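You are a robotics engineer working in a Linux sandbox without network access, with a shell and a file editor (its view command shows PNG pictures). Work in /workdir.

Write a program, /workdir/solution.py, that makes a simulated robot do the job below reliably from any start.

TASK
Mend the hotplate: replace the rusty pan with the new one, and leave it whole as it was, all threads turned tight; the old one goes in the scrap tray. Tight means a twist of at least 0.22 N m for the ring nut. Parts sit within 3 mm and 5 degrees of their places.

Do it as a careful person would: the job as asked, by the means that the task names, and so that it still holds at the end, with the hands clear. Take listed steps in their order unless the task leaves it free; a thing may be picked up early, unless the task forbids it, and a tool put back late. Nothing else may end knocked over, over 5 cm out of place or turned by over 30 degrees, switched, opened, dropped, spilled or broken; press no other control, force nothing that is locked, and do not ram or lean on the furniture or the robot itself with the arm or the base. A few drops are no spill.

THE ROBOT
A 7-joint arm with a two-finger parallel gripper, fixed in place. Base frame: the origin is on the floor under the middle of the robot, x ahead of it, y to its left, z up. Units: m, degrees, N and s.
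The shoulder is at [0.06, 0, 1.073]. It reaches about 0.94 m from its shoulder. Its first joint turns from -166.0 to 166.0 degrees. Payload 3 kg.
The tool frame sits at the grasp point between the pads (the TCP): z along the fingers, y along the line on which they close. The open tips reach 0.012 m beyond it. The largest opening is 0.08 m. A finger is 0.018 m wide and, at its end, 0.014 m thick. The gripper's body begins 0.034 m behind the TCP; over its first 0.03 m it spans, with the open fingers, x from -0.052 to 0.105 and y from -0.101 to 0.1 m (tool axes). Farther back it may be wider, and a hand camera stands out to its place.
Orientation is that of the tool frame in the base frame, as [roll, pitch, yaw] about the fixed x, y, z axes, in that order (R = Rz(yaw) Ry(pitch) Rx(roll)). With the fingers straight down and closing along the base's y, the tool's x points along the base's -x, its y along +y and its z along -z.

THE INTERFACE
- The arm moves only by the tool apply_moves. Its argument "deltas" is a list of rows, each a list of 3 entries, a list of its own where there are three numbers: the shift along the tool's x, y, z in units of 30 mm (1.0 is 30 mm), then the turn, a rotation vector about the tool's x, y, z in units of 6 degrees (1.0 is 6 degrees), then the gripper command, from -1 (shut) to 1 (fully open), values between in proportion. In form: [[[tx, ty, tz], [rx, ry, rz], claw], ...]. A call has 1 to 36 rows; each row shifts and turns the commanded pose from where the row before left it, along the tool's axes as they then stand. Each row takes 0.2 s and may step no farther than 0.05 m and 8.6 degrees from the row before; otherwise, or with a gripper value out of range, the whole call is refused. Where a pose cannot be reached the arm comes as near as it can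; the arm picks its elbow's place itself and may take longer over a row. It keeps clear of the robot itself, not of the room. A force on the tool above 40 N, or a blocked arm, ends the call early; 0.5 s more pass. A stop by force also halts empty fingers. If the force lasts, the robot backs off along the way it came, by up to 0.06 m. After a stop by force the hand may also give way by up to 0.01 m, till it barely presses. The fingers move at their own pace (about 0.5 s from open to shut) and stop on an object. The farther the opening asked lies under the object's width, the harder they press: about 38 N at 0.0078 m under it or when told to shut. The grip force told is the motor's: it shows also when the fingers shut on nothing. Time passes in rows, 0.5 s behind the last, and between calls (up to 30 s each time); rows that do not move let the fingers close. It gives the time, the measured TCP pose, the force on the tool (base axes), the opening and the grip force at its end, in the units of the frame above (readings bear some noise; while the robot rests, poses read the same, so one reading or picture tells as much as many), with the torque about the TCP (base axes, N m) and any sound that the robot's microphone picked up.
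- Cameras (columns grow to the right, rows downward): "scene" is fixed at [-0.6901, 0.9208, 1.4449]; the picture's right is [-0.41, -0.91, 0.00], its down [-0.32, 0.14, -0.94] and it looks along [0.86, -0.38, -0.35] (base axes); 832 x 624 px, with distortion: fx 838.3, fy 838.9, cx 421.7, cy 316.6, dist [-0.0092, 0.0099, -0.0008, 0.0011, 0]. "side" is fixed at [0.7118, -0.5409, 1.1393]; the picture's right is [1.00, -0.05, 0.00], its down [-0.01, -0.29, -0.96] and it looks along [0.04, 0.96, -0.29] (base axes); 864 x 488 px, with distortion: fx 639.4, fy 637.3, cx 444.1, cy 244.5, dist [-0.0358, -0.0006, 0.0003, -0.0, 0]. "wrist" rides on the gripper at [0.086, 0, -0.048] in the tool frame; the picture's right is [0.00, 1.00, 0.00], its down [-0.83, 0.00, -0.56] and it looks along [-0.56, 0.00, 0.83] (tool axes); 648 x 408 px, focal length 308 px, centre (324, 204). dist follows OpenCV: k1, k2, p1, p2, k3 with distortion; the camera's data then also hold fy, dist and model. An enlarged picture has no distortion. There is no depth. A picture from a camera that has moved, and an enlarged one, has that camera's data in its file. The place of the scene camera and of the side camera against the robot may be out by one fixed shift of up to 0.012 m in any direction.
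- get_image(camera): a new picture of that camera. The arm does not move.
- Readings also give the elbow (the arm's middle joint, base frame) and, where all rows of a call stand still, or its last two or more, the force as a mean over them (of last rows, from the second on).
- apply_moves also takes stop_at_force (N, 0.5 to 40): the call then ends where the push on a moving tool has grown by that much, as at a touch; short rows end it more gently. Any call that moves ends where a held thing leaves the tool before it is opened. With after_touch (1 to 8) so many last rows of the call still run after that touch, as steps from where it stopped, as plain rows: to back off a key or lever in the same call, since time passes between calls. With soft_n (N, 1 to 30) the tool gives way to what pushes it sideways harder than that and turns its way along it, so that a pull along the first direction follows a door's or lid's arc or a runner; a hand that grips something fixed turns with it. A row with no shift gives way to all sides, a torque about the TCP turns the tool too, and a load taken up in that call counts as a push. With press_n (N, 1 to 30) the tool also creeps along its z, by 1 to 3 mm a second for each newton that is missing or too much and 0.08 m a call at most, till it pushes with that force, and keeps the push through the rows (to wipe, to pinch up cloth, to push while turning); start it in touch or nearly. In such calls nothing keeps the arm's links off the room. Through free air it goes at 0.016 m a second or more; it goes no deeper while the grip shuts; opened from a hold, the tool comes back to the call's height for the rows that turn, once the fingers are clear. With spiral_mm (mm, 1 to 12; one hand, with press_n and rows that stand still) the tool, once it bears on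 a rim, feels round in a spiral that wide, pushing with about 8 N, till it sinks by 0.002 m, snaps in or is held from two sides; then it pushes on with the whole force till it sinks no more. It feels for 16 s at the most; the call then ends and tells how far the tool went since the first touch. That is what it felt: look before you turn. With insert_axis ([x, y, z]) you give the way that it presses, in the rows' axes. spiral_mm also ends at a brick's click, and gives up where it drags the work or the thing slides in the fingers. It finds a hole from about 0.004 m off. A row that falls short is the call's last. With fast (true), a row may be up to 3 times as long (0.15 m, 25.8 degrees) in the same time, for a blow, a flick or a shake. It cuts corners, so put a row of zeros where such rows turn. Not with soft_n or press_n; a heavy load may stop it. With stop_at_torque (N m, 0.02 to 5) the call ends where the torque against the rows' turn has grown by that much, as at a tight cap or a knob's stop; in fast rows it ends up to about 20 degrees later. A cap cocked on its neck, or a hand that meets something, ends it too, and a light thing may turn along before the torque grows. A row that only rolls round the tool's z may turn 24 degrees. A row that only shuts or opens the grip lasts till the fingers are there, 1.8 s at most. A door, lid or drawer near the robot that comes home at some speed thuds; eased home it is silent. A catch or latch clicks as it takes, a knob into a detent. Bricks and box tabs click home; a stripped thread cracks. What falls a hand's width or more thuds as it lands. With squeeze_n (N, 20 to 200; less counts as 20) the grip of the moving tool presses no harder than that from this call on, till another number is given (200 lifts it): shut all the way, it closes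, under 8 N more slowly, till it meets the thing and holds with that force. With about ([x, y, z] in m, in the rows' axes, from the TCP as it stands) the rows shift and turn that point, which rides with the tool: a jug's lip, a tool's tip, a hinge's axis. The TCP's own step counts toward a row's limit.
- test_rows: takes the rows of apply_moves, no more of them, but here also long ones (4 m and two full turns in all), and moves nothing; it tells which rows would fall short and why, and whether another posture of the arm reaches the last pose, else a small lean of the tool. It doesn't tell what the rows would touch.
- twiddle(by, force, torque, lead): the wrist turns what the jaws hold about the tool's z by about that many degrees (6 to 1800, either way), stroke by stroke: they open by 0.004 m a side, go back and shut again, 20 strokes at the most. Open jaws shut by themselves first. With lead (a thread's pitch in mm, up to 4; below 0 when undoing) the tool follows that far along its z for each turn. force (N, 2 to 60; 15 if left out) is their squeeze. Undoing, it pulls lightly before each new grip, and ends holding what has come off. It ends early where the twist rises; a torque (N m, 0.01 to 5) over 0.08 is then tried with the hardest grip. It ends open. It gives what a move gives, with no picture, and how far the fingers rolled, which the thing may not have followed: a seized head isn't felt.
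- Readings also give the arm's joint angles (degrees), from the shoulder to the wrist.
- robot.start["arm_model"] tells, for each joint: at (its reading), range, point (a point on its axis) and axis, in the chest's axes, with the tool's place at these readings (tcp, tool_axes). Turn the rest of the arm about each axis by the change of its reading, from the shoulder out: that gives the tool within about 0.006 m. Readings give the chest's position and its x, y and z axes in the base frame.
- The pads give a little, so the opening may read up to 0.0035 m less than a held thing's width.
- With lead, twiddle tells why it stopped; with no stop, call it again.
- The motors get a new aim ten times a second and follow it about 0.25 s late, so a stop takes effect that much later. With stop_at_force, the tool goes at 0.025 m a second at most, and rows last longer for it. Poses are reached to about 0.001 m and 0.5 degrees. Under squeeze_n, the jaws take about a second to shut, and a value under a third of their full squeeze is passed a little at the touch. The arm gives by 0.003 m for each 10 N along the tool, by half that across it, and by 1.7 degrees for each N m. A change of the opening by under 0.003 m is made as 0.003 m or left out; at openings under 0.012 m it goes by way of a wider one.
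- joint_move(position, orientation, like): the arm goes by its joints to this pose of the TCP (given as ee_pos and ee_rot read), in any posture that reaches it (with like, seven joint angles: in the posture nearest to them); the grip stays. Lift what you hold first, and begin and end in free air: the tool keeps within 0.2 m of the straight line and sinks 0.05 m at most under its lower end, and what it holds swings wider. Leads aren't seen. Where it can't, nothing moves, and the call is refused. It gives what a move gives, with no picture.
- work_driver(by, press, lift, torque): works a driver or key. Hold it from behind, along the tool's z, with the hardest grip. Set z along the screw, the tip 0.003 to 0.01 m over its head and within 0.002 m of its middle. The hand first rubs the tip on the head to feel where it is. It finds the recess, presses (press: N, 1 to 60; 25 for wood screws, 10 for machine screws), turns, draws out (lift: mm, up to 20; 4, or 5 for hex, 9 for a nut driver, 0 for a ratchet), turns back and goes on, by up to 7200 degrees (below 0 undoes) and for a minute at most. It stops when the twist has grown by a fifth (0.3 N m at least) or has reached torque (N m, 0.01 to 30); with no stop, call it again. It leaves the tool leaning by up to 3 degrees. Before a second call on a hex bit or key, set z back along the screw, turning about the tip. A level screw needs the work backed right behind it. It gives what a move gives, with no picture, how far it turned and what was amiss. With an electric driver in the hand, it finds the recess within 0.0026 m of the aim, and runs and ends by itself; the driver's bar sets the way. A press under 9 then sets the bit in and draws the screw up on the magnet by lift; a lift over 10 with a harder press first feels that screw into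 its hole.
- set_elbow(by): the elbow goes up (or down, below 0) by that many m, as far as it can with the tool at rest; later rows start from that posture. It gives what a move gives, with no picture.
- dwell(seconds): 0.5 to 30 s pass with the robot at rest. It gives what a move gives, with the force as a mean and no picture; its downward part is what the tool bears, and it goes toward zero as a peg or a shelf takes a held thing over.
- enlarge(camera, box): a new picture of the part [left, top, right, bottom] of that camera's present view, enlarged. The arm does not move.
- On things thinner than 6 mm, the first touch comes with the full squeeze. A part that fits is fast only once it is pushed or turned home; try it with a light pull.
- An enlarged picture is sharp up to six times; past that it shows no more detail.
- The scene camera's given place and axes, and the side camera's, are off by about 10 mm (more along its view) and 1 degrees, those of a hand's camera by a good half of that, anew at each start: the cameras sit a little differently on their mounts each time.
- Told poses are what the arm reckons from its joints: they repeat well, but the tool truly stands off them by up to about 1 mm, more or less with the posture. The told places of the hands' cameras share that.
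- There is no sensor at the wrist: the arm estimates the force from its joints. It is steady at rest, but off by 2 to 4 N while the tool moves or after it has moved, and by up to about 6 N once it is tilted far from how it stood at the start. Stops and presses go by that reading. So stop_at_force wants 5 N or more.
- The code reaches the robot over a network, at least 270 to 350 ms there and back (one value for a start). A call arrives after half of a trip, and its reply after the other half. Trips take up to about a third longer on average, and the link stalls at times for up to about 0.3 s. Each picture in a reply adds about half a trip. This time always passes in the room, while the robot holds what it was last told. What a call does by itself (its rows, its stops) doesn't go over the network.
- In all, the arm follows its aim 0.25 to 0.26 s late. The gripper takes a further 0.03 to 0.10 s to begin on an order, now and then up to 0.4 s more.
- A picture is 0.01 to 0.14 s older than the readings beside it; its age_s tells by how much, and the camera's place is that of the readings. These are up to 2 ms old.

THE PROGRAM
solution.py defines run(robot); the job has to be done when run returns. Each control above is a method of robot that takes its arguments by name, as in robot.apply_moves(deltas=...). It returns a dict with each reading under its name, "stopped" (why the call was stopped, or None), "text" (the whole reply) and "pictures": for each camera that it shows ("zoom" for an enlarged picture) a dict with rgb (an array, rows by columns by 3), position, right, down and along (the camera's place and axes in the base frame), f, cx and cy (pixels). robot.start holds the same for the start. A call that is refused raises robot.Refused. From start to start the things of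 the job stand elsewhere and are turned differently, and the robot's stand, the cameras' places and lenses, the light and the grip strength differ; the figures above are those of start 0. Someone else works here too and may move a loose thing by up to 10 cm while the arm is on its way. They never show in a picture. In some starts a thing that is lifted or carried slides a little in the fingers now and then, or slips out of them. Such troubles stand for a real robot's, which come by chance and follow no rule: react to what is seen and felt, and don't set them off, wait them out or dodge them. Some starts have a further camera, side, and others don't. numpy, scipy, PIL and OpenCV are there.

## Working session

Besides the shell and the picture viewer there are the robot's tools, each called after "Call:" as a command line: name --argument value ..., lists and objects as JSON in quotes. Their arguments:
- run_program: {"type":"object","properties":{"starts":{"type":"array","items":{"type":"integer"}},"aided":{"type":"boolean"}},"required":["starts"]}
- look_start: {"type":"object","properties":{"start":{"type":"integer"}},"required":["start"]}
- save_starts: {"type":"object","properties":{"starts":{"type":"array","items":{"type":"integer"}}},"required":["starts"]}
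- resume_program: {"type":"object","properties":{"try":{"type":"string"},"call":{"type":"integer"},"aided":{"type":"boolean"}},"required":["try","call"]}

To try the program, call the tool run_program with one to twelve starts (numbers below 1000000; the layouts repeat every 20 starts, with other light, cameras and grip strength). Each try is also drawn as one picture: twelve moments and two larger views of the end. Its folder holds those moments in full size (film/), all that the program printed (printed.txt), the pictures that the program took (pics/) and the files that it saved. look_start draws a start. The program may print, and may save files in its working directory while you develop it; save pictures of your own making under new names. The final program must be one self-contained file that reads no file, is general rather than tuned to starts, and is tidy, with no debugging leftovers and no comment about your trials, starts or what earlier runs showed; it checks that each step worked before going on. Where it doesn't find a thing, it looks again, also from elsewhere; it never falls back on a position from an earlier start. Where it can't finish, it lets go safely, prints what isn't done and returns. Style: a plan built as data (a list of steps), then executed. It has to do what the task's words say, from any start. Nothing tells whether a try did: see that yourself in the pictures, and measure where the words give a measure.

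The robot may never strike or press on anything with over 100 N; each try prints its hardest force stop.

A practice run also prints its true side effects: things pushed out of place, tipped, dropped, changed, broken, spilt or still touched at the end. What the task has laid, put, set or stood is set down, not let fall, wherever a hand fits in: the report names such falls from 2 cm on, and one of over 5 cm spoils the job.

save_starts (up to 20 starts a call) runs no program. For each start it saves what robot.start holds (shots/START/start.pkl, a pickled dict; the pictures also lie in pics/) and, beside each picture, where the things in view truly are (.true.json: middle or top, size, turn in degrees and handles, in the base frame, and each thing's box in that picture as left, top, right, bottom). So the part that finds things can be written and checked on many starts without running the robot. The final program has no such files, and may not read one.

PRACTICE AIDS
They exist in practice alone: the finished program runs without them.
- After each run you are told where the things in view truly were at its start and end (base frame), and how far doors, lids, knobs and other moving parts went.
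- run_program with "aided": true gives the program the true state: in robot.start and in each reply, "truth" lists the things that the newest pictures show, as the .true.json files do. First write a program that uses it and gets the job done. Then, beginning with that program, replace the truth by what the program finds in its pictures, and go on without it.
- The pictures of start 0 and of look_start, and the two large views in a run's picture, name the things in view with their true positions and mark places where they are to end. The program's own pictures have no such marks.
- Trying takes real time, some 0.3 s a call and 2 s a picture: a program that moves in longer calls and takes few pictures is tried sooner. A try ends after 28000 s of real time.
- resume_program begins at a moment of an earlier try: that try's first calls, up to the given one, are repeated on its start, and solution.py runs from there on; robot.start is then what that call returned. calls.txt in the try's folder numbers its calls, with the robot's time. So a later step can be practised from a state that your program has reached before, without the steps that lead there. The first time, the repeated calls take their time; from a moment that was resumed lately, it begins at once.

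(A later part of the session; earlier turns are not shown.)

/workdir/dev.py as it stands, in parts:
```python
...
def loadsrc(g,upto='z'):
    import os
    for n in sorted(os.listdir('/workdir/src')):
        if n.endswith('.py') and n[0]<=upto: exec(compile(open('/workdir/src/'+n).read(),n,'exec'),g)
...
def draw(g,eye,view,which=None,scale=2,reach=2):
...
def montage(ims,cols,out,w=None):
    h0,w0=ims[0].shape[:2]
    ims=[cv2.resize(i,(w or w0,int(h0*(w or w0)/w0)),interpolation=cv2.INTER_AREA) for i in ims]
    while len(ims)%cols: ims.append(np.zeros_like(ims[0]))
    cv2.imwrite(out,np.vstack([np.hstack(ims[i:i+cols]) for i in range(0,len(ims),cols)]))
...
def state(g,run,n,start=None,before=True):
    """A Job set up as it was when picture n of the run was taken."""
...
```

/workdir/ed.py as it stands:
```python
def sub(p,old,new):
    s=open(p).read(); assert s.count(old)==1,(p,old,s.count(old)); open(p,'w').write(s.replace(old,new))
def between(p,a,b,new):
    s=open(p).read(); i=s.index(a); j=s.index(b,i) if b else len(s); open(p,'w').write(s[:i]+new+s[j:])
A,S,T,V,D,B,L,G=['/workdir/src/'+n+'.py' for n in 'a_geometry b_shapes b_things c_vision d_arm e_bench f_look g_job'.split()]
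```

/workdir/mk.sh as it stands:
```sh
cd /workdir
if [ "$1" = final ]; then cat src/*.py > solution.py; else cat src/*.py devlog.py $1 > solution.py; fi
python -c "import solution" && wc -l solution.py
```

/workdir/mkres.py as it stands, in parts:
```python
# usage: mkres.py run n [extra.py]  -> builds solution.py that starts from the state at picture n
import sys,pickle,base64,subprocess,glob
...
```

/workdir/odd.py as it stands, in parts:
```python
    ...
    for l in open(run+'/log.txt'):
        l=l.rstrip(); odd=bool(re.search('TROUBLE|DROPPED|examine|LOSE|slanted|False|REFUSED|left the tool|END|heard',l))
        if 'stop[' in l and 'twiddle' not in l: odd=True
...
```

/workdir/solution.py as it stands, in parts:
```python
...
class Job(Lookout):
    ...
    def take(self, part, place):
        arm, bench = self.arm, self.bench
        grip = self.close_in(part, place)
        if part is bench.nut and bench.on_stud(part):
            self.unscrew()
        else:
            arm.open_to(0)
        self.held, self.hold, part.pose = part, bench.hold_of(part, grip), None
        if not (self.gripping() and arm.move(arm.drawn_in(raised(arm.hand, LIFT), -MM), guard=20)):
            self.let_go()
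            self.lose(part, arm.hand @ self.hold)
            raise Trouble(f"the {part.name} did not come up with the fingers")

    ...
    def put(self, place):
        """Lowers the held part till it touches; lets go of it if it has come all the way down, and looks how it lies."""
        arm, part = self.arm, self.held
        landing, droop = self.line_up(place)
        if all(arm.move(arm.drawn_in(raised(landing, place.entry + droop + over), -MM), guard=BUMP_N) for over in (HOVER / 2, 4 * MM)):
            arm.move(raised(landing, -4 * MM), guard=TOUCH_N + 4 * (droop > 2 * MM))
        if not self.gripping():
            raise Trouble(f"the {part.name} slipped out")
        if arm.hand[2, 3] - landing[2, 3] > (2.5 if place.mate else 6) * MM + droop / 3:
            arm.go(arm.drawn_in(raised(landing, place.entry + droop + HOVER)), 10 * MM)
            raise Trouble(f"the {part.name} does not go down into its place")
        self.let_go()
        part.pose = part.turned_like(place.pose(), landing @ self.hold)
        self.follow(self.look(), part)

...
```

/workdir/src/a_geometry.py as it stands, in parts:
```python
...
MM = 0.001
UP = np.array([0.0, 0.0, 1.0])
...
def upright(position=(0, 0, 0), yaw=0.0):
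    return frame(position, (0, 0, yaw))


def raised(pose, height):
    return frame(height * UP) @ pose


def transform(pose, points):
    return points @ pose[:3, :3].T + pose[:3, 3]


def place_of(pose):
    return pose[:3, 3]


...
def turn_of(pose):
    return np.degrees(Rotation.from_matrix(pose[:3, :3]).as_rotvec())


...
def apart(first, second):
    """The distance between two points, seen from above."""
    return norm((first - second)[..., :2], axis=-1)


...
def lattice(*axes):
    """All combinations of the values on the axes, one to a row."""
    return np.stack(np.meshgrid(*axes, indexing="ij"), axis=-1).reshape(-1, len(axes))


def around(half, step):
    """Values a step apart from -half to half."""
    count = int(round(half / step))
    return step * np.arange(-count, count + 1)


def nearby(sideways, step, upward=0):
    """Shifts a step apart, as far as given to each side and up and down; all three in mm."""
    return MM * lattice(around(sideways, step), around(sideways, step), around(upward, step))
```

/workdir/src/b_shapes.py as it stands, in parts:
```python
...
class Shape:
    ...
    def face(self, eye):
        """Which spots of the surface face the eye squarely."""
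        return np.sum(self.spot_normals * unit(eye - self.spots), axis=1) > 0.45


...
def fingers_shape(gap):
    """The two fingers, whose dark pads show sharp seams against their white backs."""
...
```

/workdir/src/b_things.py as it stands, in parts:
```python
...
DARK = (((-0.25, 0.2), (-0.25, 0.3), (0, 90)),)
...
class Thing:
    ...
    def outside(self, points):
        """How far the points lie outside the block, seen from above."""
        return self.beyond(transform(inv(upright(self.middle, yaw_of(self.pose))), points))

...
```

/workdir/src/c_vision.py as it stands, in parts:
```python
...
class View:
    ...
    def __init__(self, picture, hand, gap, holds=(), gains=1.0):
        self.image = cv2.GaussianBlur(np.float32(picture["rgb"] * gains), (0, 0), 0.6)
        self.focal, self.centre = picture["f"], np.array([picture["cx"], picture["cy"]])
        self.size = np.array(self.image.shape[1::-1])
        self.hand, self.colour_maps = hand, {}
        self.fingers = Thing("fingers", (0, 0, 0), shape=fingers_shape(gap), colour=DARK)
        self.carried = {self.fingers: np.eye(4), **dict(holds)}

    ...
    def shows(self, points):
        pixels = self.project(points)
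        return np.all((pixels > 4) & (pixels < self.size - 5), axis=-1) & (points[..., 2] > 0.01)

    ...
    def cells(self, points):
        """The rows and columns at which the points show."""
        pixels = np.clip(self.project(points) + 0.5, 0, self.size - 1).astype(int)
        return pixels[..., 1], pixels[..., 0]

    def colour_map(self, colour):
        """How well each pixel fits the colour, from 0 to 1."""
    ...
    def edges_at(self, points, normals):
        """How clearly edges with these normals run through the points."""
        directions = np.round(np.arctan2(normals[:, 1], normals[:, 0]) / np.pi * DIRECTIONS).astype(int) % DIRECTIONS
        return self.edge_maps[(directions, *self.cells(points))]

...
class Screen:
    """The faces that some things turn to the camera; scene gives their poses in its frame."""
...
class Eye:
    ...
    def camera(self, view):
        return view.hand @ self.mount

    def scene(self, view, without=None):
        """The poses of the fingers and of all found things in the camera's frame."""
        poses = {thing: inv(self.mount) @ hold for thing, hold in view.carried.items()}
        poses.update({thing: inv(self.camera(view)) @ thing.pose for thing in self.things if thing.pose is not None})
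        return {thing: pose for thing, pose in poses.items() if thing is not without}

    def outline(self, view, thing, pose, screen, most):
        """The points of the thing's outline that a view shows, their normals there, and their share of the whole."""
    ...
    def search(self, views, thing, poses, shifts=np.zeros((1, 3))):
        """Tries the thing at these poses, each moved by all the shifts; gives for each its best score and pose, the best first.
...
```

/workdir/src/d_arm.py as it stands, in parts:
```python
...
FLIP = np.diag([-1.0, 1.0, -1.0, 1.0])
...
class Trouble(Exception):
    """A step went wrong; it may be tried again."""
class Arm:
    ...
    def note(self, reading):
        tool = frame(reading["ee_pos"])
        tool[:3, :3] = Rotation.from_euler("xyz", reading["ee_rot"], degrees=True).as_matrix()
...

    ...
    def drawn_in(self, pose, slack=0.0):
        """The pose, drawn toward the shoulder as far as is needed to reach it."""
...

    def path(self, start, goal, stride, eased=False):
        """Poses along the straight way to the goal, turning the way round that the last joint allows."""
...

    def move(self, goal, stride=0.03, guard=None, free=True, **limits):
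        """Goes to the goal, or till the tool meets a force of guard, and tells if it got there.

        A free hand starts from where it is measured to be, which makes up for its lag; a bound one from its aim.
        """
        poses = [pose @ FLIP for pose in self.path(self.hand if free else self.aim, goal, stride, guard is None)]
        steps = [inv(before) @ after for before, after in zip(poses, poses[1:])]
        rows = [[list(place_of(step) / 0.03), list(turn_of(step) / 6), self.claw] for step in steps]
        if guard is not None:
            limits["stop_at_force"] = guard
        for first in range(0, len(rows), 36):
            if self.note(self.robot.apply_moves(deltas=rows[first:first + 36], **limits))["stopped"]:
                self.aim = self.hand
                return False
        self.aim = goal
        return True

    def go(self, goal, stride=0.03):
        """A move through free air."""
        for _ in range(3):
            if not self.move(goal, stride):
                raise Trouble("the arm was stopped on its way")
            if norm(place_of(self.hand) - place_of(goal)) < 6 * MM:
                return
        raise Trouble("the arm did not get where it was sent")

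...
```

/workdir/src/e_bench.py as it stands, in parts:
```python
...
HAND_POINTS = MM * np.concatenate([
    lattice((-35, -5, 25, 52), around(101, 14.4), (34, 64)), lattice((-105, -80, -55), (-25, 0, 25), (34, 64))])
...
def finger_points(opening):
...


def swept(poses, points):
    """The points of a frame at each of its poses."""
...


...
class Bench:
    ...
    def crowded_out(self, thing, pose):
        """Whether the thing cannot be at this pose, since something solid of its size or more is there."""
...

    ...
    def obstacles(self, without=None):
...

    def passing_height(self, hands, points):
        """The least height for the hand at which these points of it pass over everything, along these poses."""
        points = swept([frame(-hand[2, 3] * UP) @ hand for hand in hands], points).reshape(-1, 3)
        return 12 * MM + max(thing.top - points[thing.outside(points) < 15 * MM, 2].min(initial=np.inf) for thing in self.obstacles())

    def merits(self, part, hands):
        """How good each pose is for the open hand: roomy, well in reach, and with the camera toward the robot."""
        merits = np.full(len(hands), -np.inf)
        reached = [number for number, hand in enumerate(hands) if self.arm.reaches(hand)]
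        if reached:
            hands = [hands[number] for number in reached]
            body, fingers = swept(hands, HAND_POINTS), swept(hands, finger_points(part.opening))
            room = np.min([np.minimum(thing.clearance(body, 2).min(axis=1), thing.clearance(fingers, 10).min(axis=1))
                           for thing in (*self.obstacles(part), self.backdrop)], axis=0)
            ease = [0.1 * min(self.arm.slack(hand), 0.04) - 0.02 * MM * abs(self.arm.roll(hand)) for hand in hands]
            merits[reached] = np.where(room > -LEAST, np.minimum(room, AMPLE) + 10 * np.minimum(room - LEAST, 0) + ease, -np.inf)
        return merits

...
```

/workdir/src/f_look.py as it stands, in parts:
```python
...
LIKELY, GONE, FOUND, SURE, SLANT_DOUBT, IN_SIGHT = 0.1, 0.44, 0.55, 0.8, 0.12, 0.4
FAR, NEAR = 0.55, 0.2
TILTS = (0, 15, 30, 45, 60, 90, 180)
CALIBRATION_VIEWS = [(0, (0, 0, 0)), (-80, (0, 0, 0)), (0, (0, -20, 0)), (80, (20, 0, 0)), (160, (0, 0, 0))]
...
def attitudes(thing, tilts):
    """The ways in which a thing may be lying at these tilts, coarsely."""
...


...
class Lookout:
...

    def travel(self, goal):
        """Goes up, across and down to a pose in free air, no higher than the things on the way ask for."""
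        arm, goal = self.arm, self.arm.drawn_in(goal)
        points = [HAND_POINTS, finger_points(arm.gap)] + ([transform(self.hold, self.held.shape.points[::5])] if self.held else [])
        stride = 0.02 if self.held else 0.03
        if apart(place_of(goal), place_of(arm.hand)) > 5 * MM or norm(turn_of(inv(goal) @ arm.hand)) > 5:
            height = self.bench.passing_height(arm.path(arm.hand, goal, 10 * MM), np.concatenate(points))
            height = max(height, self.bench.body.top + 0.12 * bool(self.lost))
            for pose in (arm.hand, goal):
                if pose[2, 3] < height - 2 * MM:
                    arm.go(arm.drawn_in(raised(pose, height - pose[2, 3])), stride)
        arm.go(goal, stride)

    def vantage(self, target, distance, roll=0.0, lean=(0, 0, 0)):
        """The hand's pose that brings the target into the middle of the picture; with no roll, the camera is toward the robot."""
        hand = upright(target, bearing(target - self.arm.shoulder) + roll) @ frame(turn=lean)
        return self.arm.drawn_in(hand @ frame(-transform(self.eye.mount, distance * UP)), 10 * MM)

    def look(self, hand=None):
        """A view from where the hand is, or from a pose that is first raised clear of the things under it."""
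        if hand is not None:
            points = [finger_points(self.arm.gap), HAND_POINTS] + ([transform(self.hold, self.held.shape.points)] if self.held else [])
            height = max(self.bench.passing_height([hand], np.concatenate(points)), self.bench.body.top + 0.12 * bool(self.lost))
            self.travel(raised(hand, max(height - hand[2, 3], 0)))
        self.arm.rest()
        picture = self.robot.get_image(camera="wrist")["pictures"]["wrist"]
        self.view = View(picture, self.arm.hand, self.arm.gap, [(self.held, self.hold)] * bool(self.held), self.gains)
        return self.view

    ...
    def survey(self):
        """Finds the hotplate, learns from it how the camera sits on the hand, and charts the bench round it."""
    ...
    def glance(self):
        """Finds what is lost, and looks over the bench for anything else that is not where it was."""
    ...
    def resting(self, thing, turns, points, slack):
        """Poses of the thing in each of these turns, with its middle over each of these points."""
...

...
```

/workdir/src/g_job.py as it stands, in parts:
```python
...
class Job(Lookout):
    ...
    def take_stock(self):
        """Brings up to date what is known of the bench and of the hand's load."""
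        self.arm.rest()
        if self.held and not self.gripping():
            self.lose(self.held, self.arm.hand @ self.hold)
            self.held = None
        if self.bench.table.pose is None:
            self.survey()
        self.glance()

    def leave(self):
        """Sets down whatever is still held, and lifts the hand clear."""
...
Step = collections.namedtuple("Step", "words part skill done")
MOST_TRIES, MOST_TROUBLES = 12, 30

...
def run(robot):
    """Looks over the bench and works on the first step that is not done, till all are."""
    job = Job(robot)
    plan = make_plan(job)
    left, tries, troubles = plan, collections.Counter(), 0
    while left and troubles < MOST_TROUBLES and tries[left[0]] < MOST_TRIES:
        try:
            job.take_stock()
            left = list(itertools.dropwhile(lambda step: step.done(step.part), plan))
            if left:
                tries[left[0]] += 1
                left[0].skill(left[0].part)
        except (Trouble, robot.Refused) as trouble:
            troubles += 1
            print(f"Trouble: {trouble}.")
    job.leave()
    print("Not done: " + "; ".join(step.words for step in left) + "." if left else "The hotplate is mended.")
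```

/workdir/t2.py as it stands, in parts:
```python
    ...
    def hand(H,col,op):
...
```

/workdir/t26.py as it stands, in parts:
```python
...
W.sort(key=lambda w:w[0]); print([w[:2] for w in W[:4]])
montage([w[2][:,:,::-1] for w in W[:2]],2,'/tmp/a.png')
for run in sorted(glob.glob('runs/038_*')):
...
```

```bash
cd /workdir; python - <<'E'
import glob,re
for f in sorted(glob.glob('runs/0[23]*/log.txt')):
    if 'DROP' in open(f).read() or 'drops' in open(f.replace('log.txt','solution.py')).read()[-3000:]: continue
    last=None; step=''
    for l in open(f):
        t=float(l.split()[0]) if re.match(r'\s*\d',l) else 0
        if 'STEP' in l: step=' '.join(l.split()[2:])
        if 'gripped' in l: last=t
        if 'left the tool' in l or 'did not come up' in l or 'slipped out' in l: print(f[5:-8],step,'%.1f'%(t-(last or 0)),l[7:62].strip())
E
```

```text
021_start1 set_aside cap 60.1 .1 [0.5364, 0.3329, 0.9441] [-179.6, 0.3, -150.1] [0.3,
021_start1 set_aside cap 70.8 OUBLE the burner cap slipped out
021_start1 fit grate 675.5 5.5 [0.7196, -0.0725, 0.8304] [-179.8, -0.1, 179.8] [-0
021_start1 fit grate 679.6 ROUBLE the pot grate did not come up with the fingers
021_start1 fit grate 695.7 5.7 [0.5903, 0.1652, 0.9521] [-179.8, 0.2, 179.6] [0.2,
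021_start1 fit grate 704.2 ROUBLE the pot grate slipped out
021_start6 fit cap 632.1 2.1 [0.7105, 0.196, 0.9244] [179.7, 0.0, -43.0] [-0.1,
021_start6 fit cap 645.0 ROUBLE the burner cap slipped out
021_start8 fit new_pan 391.9 1.9 [0.7935, 0.1457, 0.9354] [158.0, -0.1, -176.9] [-1.
021_start8 fit new_pan 401.1 ROUBLE the new pan slipped out
022_start0 set_aside ring nut 8.2 TROUBLE in take the ring nut did not come up with the f
022_start0 set_aside ring nut 8.5 TROUBLE in take the ring nut did not come up with the f
023_start1 set_aside burner cap 13.8 stop[88] apply_moves stopped in row 1: the held thing
023_start1 set_aside burner cap 13.8 TROUBLE in put the burner cap slipped out
023_start12 fit ring nut 3.0 stop[259] apply_moves stopped in row 2: the held thin
023_start12 fit ring nut 7.3 TROUBLE in take the ring nut did not come up with the f
023_start6 set_aside burner cap 4.1 stop[83] apply_moves stopped in row 2: the held thing
023_start6 set_aside burner cap 8.5 TROUBLE in take the burner cap did not come up with the
030_start5 fit burner cap 5.4 stop[618] apply_moves stopped in row 4: the held thin
030_start5 fit burner cap 5.6 stop[641] apply_moves stopped in row 5: the held thin
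033_start100 fit pot grate 3.0 stop[408] apply_moves stopped in row 2: the held thin
033_start100 fit pot grate 7.2 TROUBLE in take the pot grate did not come up with the
033_start101 set_aside pot grate 5.6 stop[98] apply_moves stopped in row 6: the held thing
033_start101 set_aside pot grate 3.8 stop[120] apply_moves stopped in row 2: the held thin
033_start101 set_aside pot grate 8.3 TROUBLE in take the pot grate did not come up with the
033_start102 set_aside burner cap 9.1 stop[85] apply_moves stopped in row 4: the held thing
033_start107 fit ring nut 3.9 stop[265] apply_moves stopped in row 2: the held thin
033_start107 fit ring nut 8.2 TROUBLE in take the ring nut did not come up with the f
033_start107 fit flame crown 5.8 TROUBLE in take the flame crown did not come up with th
033_start107 fit burner cap 8.4 stop[388] apply_moves stopped in row 11: the held thi
033_start109 fit ring nut 3.9 stop[276] apply_moves stopped in row 2: the held thin
033_start109 fit ring nut 8.4 TROUBLE in take the ring nut did not come up with the f
033_start114 fit burner cap 5.9 TROUBLE in take the burner cap did not come up with the
033_start115 fit burner cap 6.0 TROUBLE in take the burner cap did not come up with the
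038_start202 fit flame crown 5.8 TROUBLE in take the flame crown did not come up with th
038_start217 fit pot grate 5.4 stop[369] apply_moves stopped in row 4: the held thin
038_start227 fit burner cap 7.1 stop[345] apply_moves stopped in row 4: the held thin
038_start227 fit burner cap 5.6 stop[368] apply_moves stopped in row 4: the held thin
038_start233 set_aside pot grate 10.6 stop[63] apply_moves stopped in row 1: the held thing
038_start233 set_aside burner cap 7.1 stop[85] apply_moves stopped in row 11: the held thin
038_start240 set_aside flame crown 7.2 stop[110] apply_moves stopped in row 11: the held thi
038_start240 set_aside burner cap 127.7 stop[607] apply_moves stopped in row 11: the held thi
```

```bash
cd /workdir; for r in 033_start114 038_start202 033_start115; do grep -B4 -A5 "did not come up" runs/$r/log.txt | cut -c1-160; echo; done
```

```text
 746.8   v53 follow burner cap score 0.97 shown 1.00 at [734.1 166.6 755.3] tilt 0.0 ERR [0.1 0.6 0.3]
 751.9   gripped at tilt 0 roll 92 off [-0.1  0.3 -0.2]
 753.4   let go, off [   5.3 -211.8  -75.1]
 757.8   v53 LOSE burner cap
 757.8 TROUBLE in take the burner cap did not come up with the fingers
 779.2   v56 examine burner cap True flat 0.98 at [787.   84.8 755.4] tilt 0.0 ERR [0.  1.8 0.4] cpu 0
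 785.2   v57 glance tray 0.97/1.00 hotplate 0.91/0.95 grate 0.73/0.95 cap 0.97/1.00 crown 0.89/0.92 nut 0.00/0.15 pan 0.86/1.00 pan 0.97/0.83
 785.2 STEP[333] fit burner cap
 793.3   v58 follow burner cap score 0.98 shown 1.00 at [786.9  84.4 755.3] tilt 0.0 ERR [-0.1  1.4  0.3]
 798.2   gripped at tilt 0 roll 24 off [-0.3  0.2 -0.5]

 730.0   v51 follow flame crown score 0.92 shown 1.00 at [795.4 203.2 757.6] tilt 0.0 ERR [-0.6  0.2  0.6]
 734.8   gripped at tilt 0 roll 16 off [-0.4  0.9 -0.1]
 736.3   let go, off [227.8 -98.6 -71.2]
 740.6   v51 LOSE flame crown
 740.6 TROUBLE in take the flame crown did not come up with the fingers
 762.6   v54 examine flame crown True flat 0.88 at [792.6 285.3 757.6] tilt 0.0 ERR [-0.4  0.3  0.6] cpu 0
 768.7   v55 glance tray 0.97/1.00 hotplate 0.88/0.97 grate 0.93/1.00 cap 0.97/1.00 crown 0.90/1.00 nut 0.91/0.81 pan 0.90/1.00 pan 0.88/0.89
 768.7 STEP[324] fit flame crown
 777.5   v56 follow flame crown score 0.92 shown 1.00 at [792.5 285.  757.5] tilt 0.0 ERR [-0.5  0.   0.5]
 782.4   gripped at tilt 0 roll 25 off [-0.2 -0.3 -0.6]

 966.7   v73 follow burner cap score 0.98 shown 1.00 at [633.9 135.6 754.9] tilt 0.0 ERR [-0.1 -0.4 -0.1]
 971.7   gripped at tilt 0 roll 17 off [-0.7 -0.9  0.1]
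 973.1   let go, off [  48.2 -275.9  -76.3]
 977.7   v73 LOSE burner cap
 977.7 TROUBLE in take the burner cap did not come up with the fingers
1001.5   v76 examine burner cap True flat 0.97 at [716.3  96.2 755. ] tilt 0.0 ERR [ 0.3  0.2 -0. ] cpu 0
1007.2   v77 glance tray 0.98/1.00 hotplate 0.90/0.95 grate 0.59/0.64 cap 0.96/1.00 crown 0.83/0.91 nut 0.00/0.13 pan 0.87/1.00 pan 0.95/0.82
1007.2 STEP[400] fit burner cap
1015.2   v78 follow burner cap score 0.97 shown 1.00 at [716.6  95.9 754.9] tilt 0.0 ERR [ 0.6 -0.1 -0.1]
1020.1   gripped at tilt 0 roll -38 off [-0.1 -0.5  0.2]
```

```bash
cd /workdir; export OMP_NUM_THREADS=1 OPENBLAS_NUM_THREADS=1; python - <<'E'
from ed import *
between(D,'    def move(self, goal','    def go(self','''    def pass_through(self, way, guard=None):
        """Goes from the first of these poses through the others, or till the tool meets a force of guard; tells if it got through."""
        steps = [inv(before @ FLIP) @ after @ FLIP for before, after in zip(way, way[1:])]
        rows = [[list(place_of(step) / 0.03), list(turn_of(step) / 6), self.claw] for step in steps]
        limits = {"stop_at_force": guard} if guard else {}
        for first in range(0, len(rows), 36):
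            if self.note(self.robot.apply_moves(deltas=rows[first:first + 36], **limits))["stopped"]:
                self.aim = self.hand
                return False
        self.aim = way[-1]
        return True

    def move(self, goal, stride=0.03, guard=None, free=True):
        """Goes straight to the goal. A free hand starts from where it is measured to be, which makes up for its lag; a bound one from its aim."""
        return self.pass_through(self.path(self.hand if free else self.aim, goal, stride, guard is None), guard)

''')
between(B,'    def passing_height(self','    def merits(','''    def passing_heights(self, hands, points):
        """For each of these poses, the least height for the hand at which these points of it pass over everything."""
        points = swept([at_height(hand, 0) for hand in hands], points)
        rises = [np.where(thing.outside(points) < 15 * MM, thing.top - points[..., 2], -np.inf) for thing in self.obstacles()]
        return 12 * MM + np.max(rises, axis=(0, 2))

''')
sub(A,'''def transform(pose, points):''','''def at_height(pose, height):
    return raised(pose, height - pose[2, 3])


def transform(pose, points):''')
between(L,'    def travel(self, goal):','    def vantage(','''    def safe_heights(self, hands):
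        """How high the hand has to be at each of these poses; higher while it is not known where everything is."""
        points = [HAND_POINTS, finger_points(self.arm.gap)] + ([transform(self.hold, self.held.shape.points[::3])] if self.held else [])
        heights = self.bench.passing_heights(hands, np.concatenate(points))
        return np.maximum(heights, self.bench.body.top + 0.12) if self.lost else heights

    def travel(self, goal):
        """Goes to a pose in free air, over the things on the way. A load is kept low, so that it could not fall far."""
        arm, goal = self.arm, self.arm.drawn_in(goal)
        stride = 0.02 if self.held else 0.03
        if apart(place_of(goal), place_of(arm.hand)) > 5 * MM or norm(turn_of(inv(goal) @ arm.hand)) > 5:
            way, ends = arm.path(arm.hand, goal, 10 * MM, eased=True), (arm.hand[2, 3], goal[2, 3])
            heights = np.maximum(self.safe_heights(way), min(ends))
            if self.held:
                heights[[0, -1]] = np.maximum(heights[[0, -1]], ends)
                rows = np.arange(len(way))
                heights = np.max(heights - CLIMB * abs(rows - rows[:, None]), axis=1)
                way = [arm.drawn_in(at_height(pose, height)) for pose, height in zip(way, heights)]
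                if not (arm.move(way[0], stride) and arm.pass_through(way)):
                    raise Trouble(f"the {self.held.name} was not carried all the way")
            else:
                for pose in (arm.hand, goal):
                    if pose[2, 3] < heights.max() - 2 * MM:
                        arm.go(arm.drawn_in(at_height(pose, heights.max())), stride)
        arm.go(goal, stride)

''')
sub(L,'''            points = [finger_points(self.arm.gap), HAND_POINTS] + ([transform(self.hold, self.held.shape.points)] if self.held else [])
            height = max(self.bench.passing_height([hand], np.concatenate(points)), self.bench.body.top + 0.12 * bool(self.lost))
            self.travel(raised(hand, max(height - hand[2, 3], 0)))
''','''            self.travel(at_height(hand, max(hand[2, 3], *self.safe_heights([hand]))))
''')
sub(L,"FAR, NEAR = 0.55, 0.2\n","FAR, NEAR, CLIMB = 0.55, 0.2, 12 * MM\n")
sub(G,'''            self.survey()
        self.glance()
''','''            self.survey()
        if self.lost or not self.held:
            self.glance()
''')
sub(V,'shape=fingers_shape(gap), colour=DARK)','shape=fingers_shape(gap))')
sub(G,"MOST_TRIES, MOST_TROUBLES = 12, 30","MOST_TRIES, MOST_ALIKE_TROUBLES = 12, 8")
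between(G,'    left, tries, troubles =','    job.leave()','''    left, tries, troubles = plan, collections.Counter(), collections.Counter()
    while left and tries[left[0]] < MOST_TRIES and max(troubles.values(), default=0) < MOST_ALIKE_TROUBLES:
        try:
            job.take_stock()
            left = list(itertools.dropwhile(lambda step: step.done(step.part), plan))
            if left:
                tries[left[0]] += 1
                left[0].skill(left[0].part)
        except (Trouble, robot.Refused) as trouble:
            troubles[str(trouble)] += 1
            print(f"Trouble: {trouble}.")
''')
E
grep -n "passing_height\b\|\*\*limits\|body.top + 0.12" src/*; grep -n "arm.move(.*=" src/g_job.py | head -20; ./mk.sh
```

```text
src/d_arm.py:71:            if self.note(self.robot.apply_moves(deltas=rows[first:first + 36], **limits))["stopped"]:
src/f_look.py:43:        return np.maximum(heights, self.bench.body.top + 0.12) if self.lost else heights
33:        if all(arm.move(arm.drawn_in(goal @ frame(short * UP), -MM), guard=BUMP_N) for short in (22 * MM, 0)):
51:        if not (self.gripping() and arm.move(arm.drawn_in(raised(arm.hand, LIFT), -MM), guard=20)):
63:            arm.move(begin, free=False)
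65:            arm.move(raised(end, MM), free=False)
66:            if arm.move(raised(end, 13 * MM), stride=MM, guard=7, free=False):
68:            arm.move(end, free=False)
98:        if all(arm.move(arm.drawn_in(raised(landing, place.entry + droop + over), -MM), guard=BUMP_N) for over in (HOVER / 2, 4 * MM)):
99:            arm.move(raised(landing, -4 * MM), guard=TOUCH_N + 4 * (droop > 2 * MM))
117:        arm.move(arm.drawn_in(arm.hand @ frame(20 * MM * UP), -MM), guard=BUMP_N)
190:        self.arm.move(self.arm.drawn_in(raised(self.arm.hand, 0.1), 20 * MM), guard=BUMP_N)
1553 solution.py
```

```bash
cd /workdir; grep -h " held " runs/03[38]_*/log.txt | awk '{print $4,$5,$NF}' | sort | awk '{k=$1" "$2; n[k]++; if($3>m[k])m[k]=$3; s[k]+=$3} END{for(k in n) print k,n[k],"mean",s[k]/n[k],"max",m[k]}'; python - <<'E'
from ed import *
between(L,'    def safe_heights(self','    def travel(','''    def safe_heights(self, hands):
        """How high the hand has to be at each of these poses; a load may sag, and a lost thing may be anywhere."""
        points = np.concatenate([HAND_POINTS, finger_points(self.arm.gap)])
        if self.held:
            load = transform(self.hold, self.held.shape.points[::3])
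            points = np.concatenate([points, load - SAG * np.outer(norm(load, axis=1), UP)])
        heights = self.bench.passing_heights(hands, points)
        return np.maximum(heights, self.bench.body.top + 0.12) if self.lost else heights

''')
sub(L,"FAR, NEAR, CLIMB = 0.55, 0.2, 12 * MM\n","FAR, NEAR = 0.55, 0.2\nCLIMB, SAG = 12 * MM, 0.15\n")
E
./mk.sh
```

```text
ring nut 50 mean 0.446 max 2.7
rusty pan 53 mean 2.12642 max 5.2
burner cap 42 mean 0.357143 max 1.0
stopped in 14 mean 0.00315714 max 0.0442
pot grate 44 mean 0.611364 max 4.1
new pan 49 mean 3.00204 max 5.7
flame crown 41 mean 0.295122 max 0.9
1557 solution.py
```

Call:
run_program --starts '[240,276,220,101]' --aided true

```text
start 240: the program ran to its end; ended at 1220 s after 493 calls; force stops 0; side effects: none; picture: runs/039_start240/film.png
truly, at the start (base frame, m): hotplate middle [0.669, 0.31, 0.793], turned -49.0 degrees; new pan middle [0.817, 0.157, 0.756], turned -93.0 degrees; flame crown middle [0.67, 0.311, 0.839], turned -49.0 degrees; burner cap middle [0.67, 0.311, 0.85], turned -49.0 degrees; pot grate middle [0.67, 0.311, 0.844], turned -49.0 degrees; ring nut middle [0.67, 0.311, 0.821], turned -49.0 degrees; rusty pan middle [0.67, 0.311, 0.819], turned -49.0 degrees; scrap tray top [0.562, 0.497, 0.751], turned -48.0 degrees; scrap tray middle [0.562, 0.497, 0.759], turned -48.0 degrees; maple pastry board middle [0.716, 0.34, 0.741], turned -48.0 degrees
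truly, at the end (base frame, m): hotplate middle [0.667, 0.31, 0.793], turned -49.0 degrees; new pan middle [0.668, 0.311, 0.819], turned 179.0 degrees; flame crown middle [0.668, 0.311, 0.839], turned -49.0 degrees; burner cap middle [0.669, 0.311, 0.85], turned -49.0 degrees; pot grate middle [0.668, 0.312, 0.844], turned -49.0 degrees; ring nut middle [0.668, 0.311, 0.821], turned -29.0 degrees; rusty pan middle [0.562, 0.498, 0.76], turned 23.0 degrees; scrap tray top [0.561, 0.497, 0.751], turned -48.0 degrees
Trouble: the new pan is nowhere to be seen.
The hotplate is mended.

start 276: the program ran to its end; ended at 954 s after 412 calls; force stops 0; side effects: none; picture: runs/039_start276/film.png
truly, at the start (base frame, m): hotplate middle [0.66, 0.322, 0.793], turned -43.0 degrees; new pan middle [0.782, 0.133, 0.756], turned -57.0 degrees; flame crown middle [0.661, 0.322, 0.839], turned -43.0 degrees; burner cap middle [0.661, 0.322, 0.85], turned -43.0 degrees; pot grate middle [0.661, 0.322, 0.844], turned -43.0 degrees; ring nut middle [0.661, 0.322, 0.821], turned -43.0 degrees; rusty pan middle [0.661, 0.322, 0.819], turned -43.0 degrees; scrap tray top [0.472, 0.428, 0.751], turned -46.0 degrees; scrap tray middle [0.472, 0.428, 0.759], turned -46.0 degrees
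truly, at the end (base frame, m): hotplate middle [0.66, 0.321, 0.793], turned -42.0 degrees; new pan middle [0.661, 0.322, 0.819], turned -15.0 degrees; flame crown middle [0.661, 0.322, 0.839], turned -46.0 degrees; burner cap middle [0.661, 0.321, 0.85], turned -43.0 degrees; pot grate middle [0.661, 0.321, 0.844], turned -43.0 degrees; ring nut middle [0.661, 0.322, 0.821], turned -19.0 degrees; rusty pan middle [0.472, 0.428, 0.76], turned 3.0 degrees; scrap tray top [0.473, 0.428, 0.751], turned -46.0 degrees
Trouble: the pot grate is not where it should be.
The hotplate is mended.

start 220: the program ran to its end; ended at 914 s after 391 calls; force stops 0; side effects: none; picture: runs/039_start220/film.png
truly, at the start (base frame, m): hotplate middle [0.669, 0.31, 0.793], turned -49.0 degrees; new pan middle [0.817, 0.158, 0.756], turned -93.0 degrees; flame crown middle [0.67, 0.311, 0.839], turned -49.0 degrees; burner cap middle [0.67, 0.311, 0.85], turned -49.0 degrees; pot grate middle [0.67, 0.311, 0.844], turned -49.0 degrees; ring nut middle [0.67, 0.311, 0.821], turned -49.0 degrees; rusty pan middle [0.67, 0.311, 0.819], turned -49.0 degrees; scrap tray top [0.562, 0.498, 0.751], turned -48.0 degrees; scrap tray middle [0.562, 0.498, 0.759], turned -48.0 degrees
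truly, at the end (base frame, m): hotplate middle [0.666, 0.311, 0.793], turned -49.0 degrees; new pan middle [0.668, 0.311, 0.819], turned 179.0 degrees; flame crown middle [0.667, 0.312, 0.839], turned -49.0 degrees; burner cap middle [0.667, 0.312, 0.85], turned -48.0 degrees; pot grate middle [0.667, 0.312, 0.844], turned -49.0 degrees; ring nut middle [0.667, 0.311, 0.821], turned -30.0 degrees; rusty pan middle [0.562, 0.498, 0.76], turned 14.0 degrees; scrap tray top [0.562, 0.498, 0.751], turned -48.0 degrees
The hotplate is mended.

start 101: the program ran to its end; ended at 983 s after 418 calls; force stops 0; side effects: none; picture: runs/039_start101/film.png
truly, at the start (base frame, m): hotplate middle [0.536, 0.332, 0.793], turned -45.0 degrees; new pan middle [0.604, 0.136, 0.756], turned 141.0 degrees; flame crown middle [0.537, 0.332, 0.839], turned -45.0 degrees; burner cap middle [0.537, 0.332, 0.85], turned -45.0 degrees; pot grate middle [0.537, 0.332, 0.844], turned -45.0 degrees; ring nut middle [0.537, 0.332, 0.821], turned -45.0 degrees; rusty pan middle [0.537, 0.332, 0.819], turned -45.0 degrees; scrap tray top [0.352, 0.464, 0.751], turned -45.0 degrees; scrap tray middle [0.352, 0.464, 0.759], turned -45.0 degrees; maple pastry board middle [0.514, 0.315, 0.741], turned -45.0 degrees
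truly, at the end (base frame, m): hotplate middle [0.536, 0.331, 0.793], turned -45.0 degrees; new pan middle [0.538, 0.332, 0.819], turned -155.0 degrees; flame crown middle [0.537, 0.332, 0.839], turned -45.0 degrees; burner cap middle [0.537, 0.332, 0.85], turned -39.0 degrees; pot grate middle [0.538, 0.332, 0.844], turned -45.0 degrees; ring nut middle [0.537, 0.331, 0.821], turned -52.0 degrees; rusty pan middle [0.352, 0.468, 0.76], turned -89.0 degrees; scrap tray top [0.352, 0.464, 0.751], turned -45.0 degrees
Trouble: the flame crown was not carried all the way.
The hotplate is mended.
```

```bash
cd /workdir; grep -h survey runs/039_*/log.txt | cut -c1-200; grep -n -B22 -A8 "nowhere" runs/039_start240/log.txt | cut -c1-170
```

```text
  74.7 survey: gains [76.4 78.  80.3] mount [7.4 4.4 1.8] body at [536.5 332.1 778.2] tilt 0.0 ERR [  0.5   0.1 -14.8] board at [512.  309.2 740.7] tilt 0.0 table [596. 176.]
  73.3 survey: gains [ 99.1  99.7 100.4] mount [ 4.2  9.3 -9.6] body at [669.5 311.2 778.4] tilt 0.0 ERR [  0.5   1.2 -14.6] board at [712.1 337.2 740.9] tilt 0.0 table [598. 184.]
  72.8 survey: gains [79.9 78.2 80.1] mount [-9.2  2.5  3.8] body at [669.9 310.8 778.1] tilt 0.0 ERR [  0.9   0.8 -14.9] board at [710.9 338.5 740.6] tilt 0.0 table [597. 186.]
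  83.0 survey: gains [100.  104.4  85.5] mount [-1.3 -1.1  1.5] body at [661.3 322.3 779.3] tilt 0.0 ERR [  1.3   0.3 -13.7] board at [630.2 272.7 741.8] tilt 0.0 table [596. 180.]
5- 136.7      slanted 0.73 at [624.  345.1 790.2] tilt 45.9 ERR [-193.   188.1   34.2]
6- 136.7   v18 examine new pan False flat 0.30 at [624.  345.1 790.2] tilt 45.9 ERR [-193.   188.1   34.2] cpu 3
7- 163.4      slanted 0.58 at [706.2 260.3 845.2] tilt 49.2 ERR [-110.8  103.3   89.2]
8- 163.4   v21 examine new pan False flat 0.38 at [706.2 260.3 845.2] tilt 49.2 ERR [-110.8  103.3   89.2] cpu 3
9- 184.4      slanted 0.58 at [707.8 352.  811.3] tilt 178.3 ERR [-109.2  195.    55.3]
10- 184.4   v23 examine new pan False flat 0.41 at [707.8 352.  811.3] tilt 178.3 ERR [-109.2  195.    55.3] cpu 2
11- 208.3      slanted 0.65 at [704.3 255.4 787.7] tilt 60.2 ERR [-112.7   98.4   31.7]
12- 208.3   v26 examine new pan False flat 0.26 at [704.3 255.4 787.7] tilt 60.2 ERR [-112.7   98.4   31.7] cpu 3
13- 237.0      slanted 0.53 at [655.2 222.6 850. ] tilt 63.5 ERR [-161.8   65.6   94. ]
14- 237.0   v28 examine new pan False flat 0.33 at [655.2 222.6 850. ] tilt 63.5 ERR [-161.8   65.6   94. ] cpu 3
15- 266.5      slanted 0.53 at [639.9 325.  853.1] tilt 30.4 ERR [-177.1  168.    97.1]
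16- 266.5   v31 examine new pan False flat 0.40 at [639.9 325.  853.1] tilt 30.4 ERR [-177.1  168.    97.1] cpu 3
17- 288.9      slanted 0.53 at [592.3 301.7 870.4] tilt 92.1 ERR [-224.7  144.7  114.4]
18- 288.9   v33 examine new pan False flat 0.35 at [592.3 301.7 870.4] tilt 92.1 ERR [-224.7  144.7  114.4] cpu 3
19- 310.3      slanted 0.57 at [703.4 311.8 841.6] tilt 29.8 ERR [-113.6  154.8   85.6]
20- 310.3   v36 examine new pan False flat 0.45 at [703.4 311.8 841.6] tilt 29.8 ERR [-113.6  154.8   85.6] cpu 3
21- 333.4      slanted 0.54 at [667.9 335.1 847.7] tilt 27.4 ERR [-149.1  178.1   91.7]
22- 333.4   v38 examine new pan False flat 0.47 at [684.3 338.3 822.1] tilt 0.0 ERR [-132.7  181.3   66.1] cpu 3
23- 355.9      slanted 0.49 at [758.3 163.1 815. ] tilt 85.7 ERR [-58.7   6.1  59. ]
24- 355.9   v41 examine new pan False flat 0.00 at [758.3 163.1 815. ] tilt 85.7 ERR [-58.7   6.1  59. ] cpu 3
25- 372.5      slanted 0.50 at [766.1 249.3 784.5] tilt 58.4 ERR [-50.9  92.3  28.5]
26- 372.5   v43 examine new pan False flat 0.28 at [766.1 249.3 784.5] tilt 58.4 ERR [-50.9  92.3  28.5] cpu 3
27: 372.5 TROUBLE in take_stock the new pan is nowhere to be seen
28- 395.0   v46 examine new pan True flat 0.88 at [816.2 157.8 755.7] tilt 0.0 ERR [-0.8  0.8 -0.3] cpu 0
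29- 401.0   v47 glance tray 0.97/1.00 hotplate 0.87/0.67 grate 0.93/0.95 cap 0.91/0.64 crown 0.28/0.12 nut 0.00/0.14 pan 0.95/0.67 pan 0.90/1.00
30- 401.0 STEP[145] set_aside pot grate
31- 408.4   v48 follow hotplate score 0.88 shown 0.54 at [669.6 311.  778.4] tilt 0.0 ERR [  0.6   1.  -14.6]
32- 408.4   v48 follow pot grate score 0.96 shown 0.93 at [669.7 310.9 843.8] tilt 0.0 ERR [-0.3 -0.1 -0.2]
33- 413.5   gripped at tilt 0 roll -33 off [-0.2  0.9 -0.4]
34- 417.1   taken gap 7.9 force 34.0
35- 430.7   v49 held pot grate True score 0.95 shown 0.75 at [404.5 672.6 799.4] tilt 5.0 ERR [-0.5 -0.4 -0.6] changed [-5.1  0.1 -4. ] 4.9
```

```bash
cd /workdir; export OMP_NUM_THREADS=1 OPENBLAS_NUM_THREADS=1; sed -n 1,4p runs/039_start240/log.txt | cut -c1-150; cat > t28.py <<'E'
from dev import *
loadsrc(globals())
np.set_printoptions(precision=2,suppress=True,linewidth=200)
run='runs/039_start240'; ims=[]
for n in (13,16,19,24,29,44):
    J,d,N=state(globals(),run,n); b=J.bench; t=b.new_pan; v=J.view
    t.pose=upright((0.817,0.157,0.747))
    at=inv(J.eye.camera(v))@t.pose
    sp=transform(at,t.shape.spots[t.shape.face(place_of(inv(at)))]); sp=sp[v.shows(sp)]
    pts,nr,share=J.eye.outline(v,t,at,Screen(J.eye.scene(v,t)),120)
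    print(n,'score',J.eye.search([v],t,[t.pose],nearby(3,1))[0][0],'shown',share,'colour',v.colour_map(t.colour)[v.cells(sp)].mean(),'edges',v.edges_at(pts,nr).mean(),np.median(v.image[v.cells(sp)],axis=0))
    ims.append(np.uint8(v.image[:,:,::-1].clip(0,255)))
montage(ims,3,'/tmp/a.png')
E
python t28.py
```

```text
  72.8 survey: gains [79.9 78.2 80.1] mount [-9.2  2.5  3.8] body at [669.9 310.8 778.1] tilt 0.0 ERR [  0.9   0.8 -14.9] board at [710.9 338.5 740.6]
  96.2   v13 examine scrap tray True flat 0.98 at [561.4 497.5 758.6] tilt 0.0 ERR [-0.6  0.5 -0.4] cpu 2
 115.4      slanted 0.67 at [632.3 294.  817.3] tilt 20.5 ERR [-184.7  137.    61.3]
 115.4   v16 examine new pan False flat 0.48 at [632.3 294.  817.3] tilt 20.5 ERR [-184.7  137.    61.3] cpu 3
13 score 0.0 shown 0.0 colour nan edges nan [nan nan nan]
16 score 0.8866749405860901 shown 1.0 colour 0.99310225 edges 0.83082765 [203.14 199.01 203.93]
19 score 0.6044927736123402 shown 0.3333333333333333 colour 1.0 edges 0.6066292 [202.72 199.03 203.96]
24 score 0.7511411905288696 shown 0.5272727272727272 colour 0.75920236 edges 0.72933704 [201.74 198.65 203.69]
29 score 0.7655156254768372 shown 1.0 colour 1.0 edges 0.7183861 [203.18 198.73 203.82]
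44 score 0.9232543706893921 shown 1.0 colour 0.99886733 edges 0.91453594 [202.36 198.96 203.92]/workdir/t28.py:11: RuntimeWarning: Mean of empty slice.
  print(n,'score',J.eye.search([v],t,[t.pose],nearby(3,1))[0][0],'shown',share,'colour',v.colour_map(t.colour)[v.cells(sp)].mean(),'edges',v.edges_at(pts,nr).mean(),np.median(v.image[v.cells(sp)],axis=0))
numpy/_core/_methods.py:144: RuntimeWarning: invalid value encountered in divide
  ret = ret.dtype.type(ret / rcount)
numpy/_core/fromnumeric.py:3860: RuntimeWarning: Mean of empty slice.
  return _methods._mean(a, axis=axis, dtype=dtype,
numpy/_core/_methods.py:136: RuntimeWarning: invalid value encountered in divide
  ret = um.true_divide(
```

View /tmp/a.png

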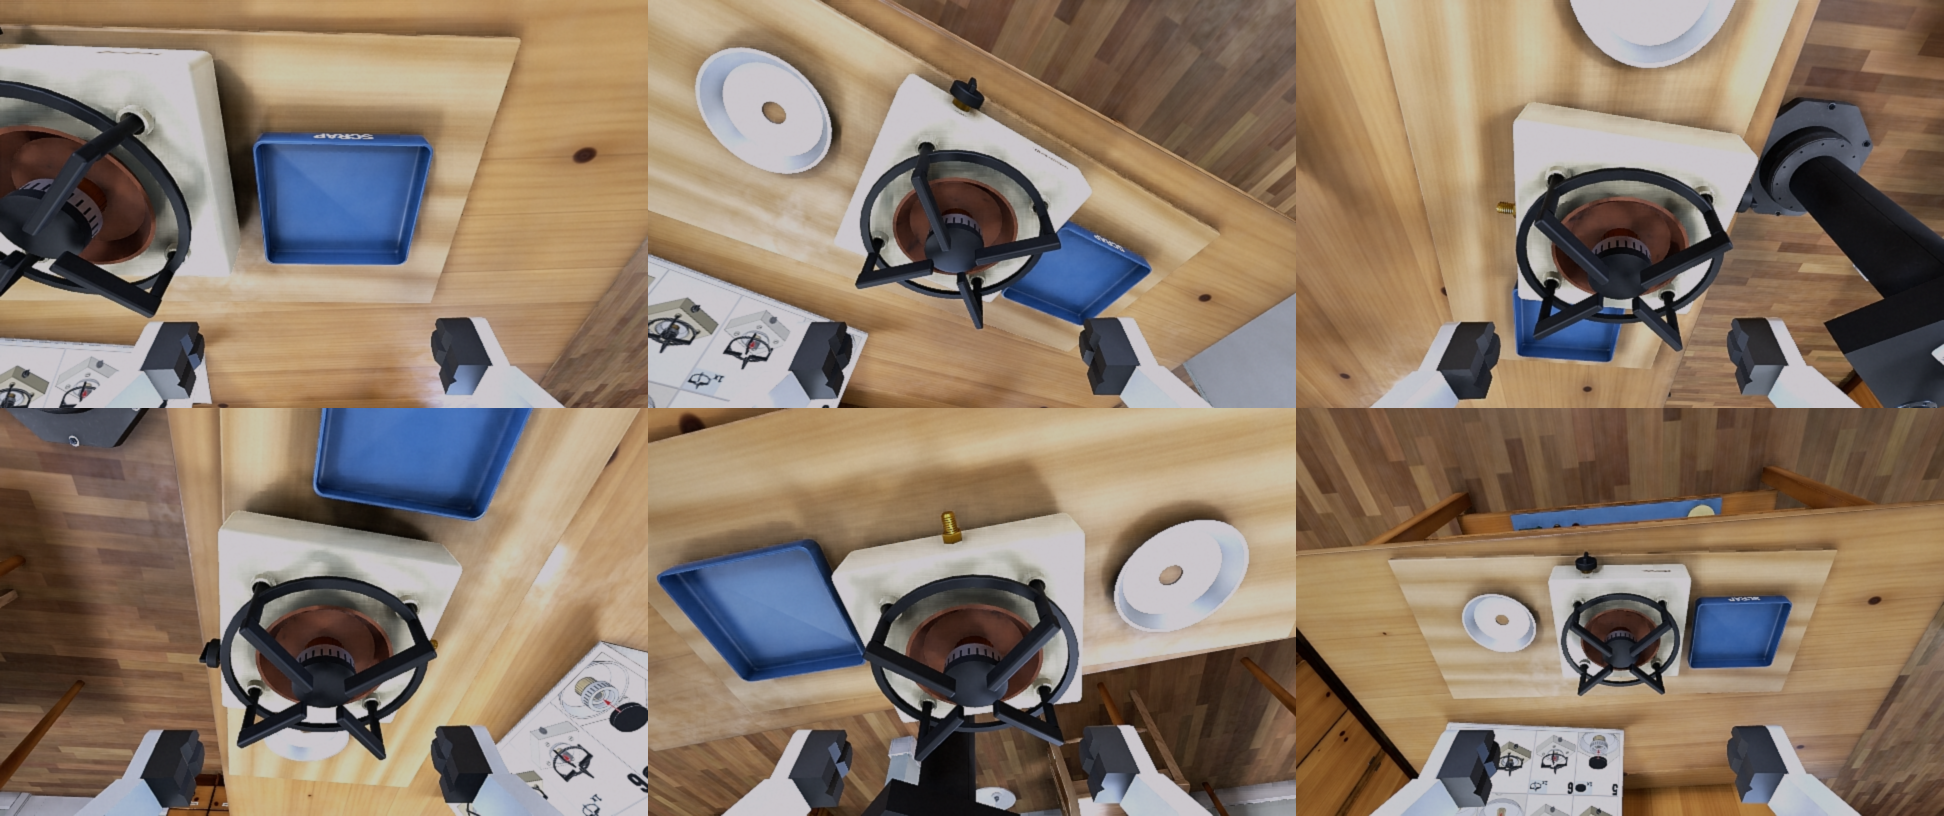

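```bash
cd /workdir; export OMP_NUM_THREADS=1 OPENBLAS_NUM_THREADS=1; cat > t28.py <<'E'
from dev import *
loadsrc(globals())
np.set_printoptions(precision=0,suppress=True,linewidth=200)
run='runs/039_start240'; ims=[]
for n in (14,44):
    J,d,N=state(globals(),run,n); b=bench=J.bench; t=thing=b.new_pan; v=J.view
    print(place_of(d['hand'])/MM, t.pose, list(d['lost']))
    cells = transform(bench.table.pose, lattice(around(bench.table.half[0], 60 * MM), around(bench.table.half[1] + 0.06, 60 * MM), [0]))
    level = J.resting(thing, attitudes(thing, (0,)), cells, 30 * MM)
    f=J.eye.search([v],t,level,nearby(30,2.75))
    for s,p in f[:6]: print(n,'%.2f'%s,place_of(p)/MM,b.crowded_out(t,p))
    t.pose=upright((0.817,0.157,0.747))
    print('true',J.eye.search([v],t,[t.pose],nearby(3,1))[0][0])
    ims.append(draw(globals(),J.eye,v,[t],scale=1))
montage(ims,2,'/tmp/a.png')
E
python t28.py
```

```text
[ 512.  166. 1149.] None ['new pan']
14 0.69 [644. 291. 810.] False
14 0.64 [650. 340. 813.] False
14 0.63 [807. 157. 747.] False
14 0.62 [669. 230. 735.] True
14 0.61 [638. 317. 810.] False
14 0.60 [704. 293. 810.] False
true 0.897348940372467
[ 512.  165. 1152.] None ['new pan']
44 0.65 [807. 157. 747.] False
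44 0.62 [666. 230. 735.] True
44 0.61 [704. 298. 810.] False
44 0.61 [642. 291. 810.] False
44 0.60 [704. 293. 813.] False
44 0.60 [814. 169. 747.] False
true 0.9232543706893921
```

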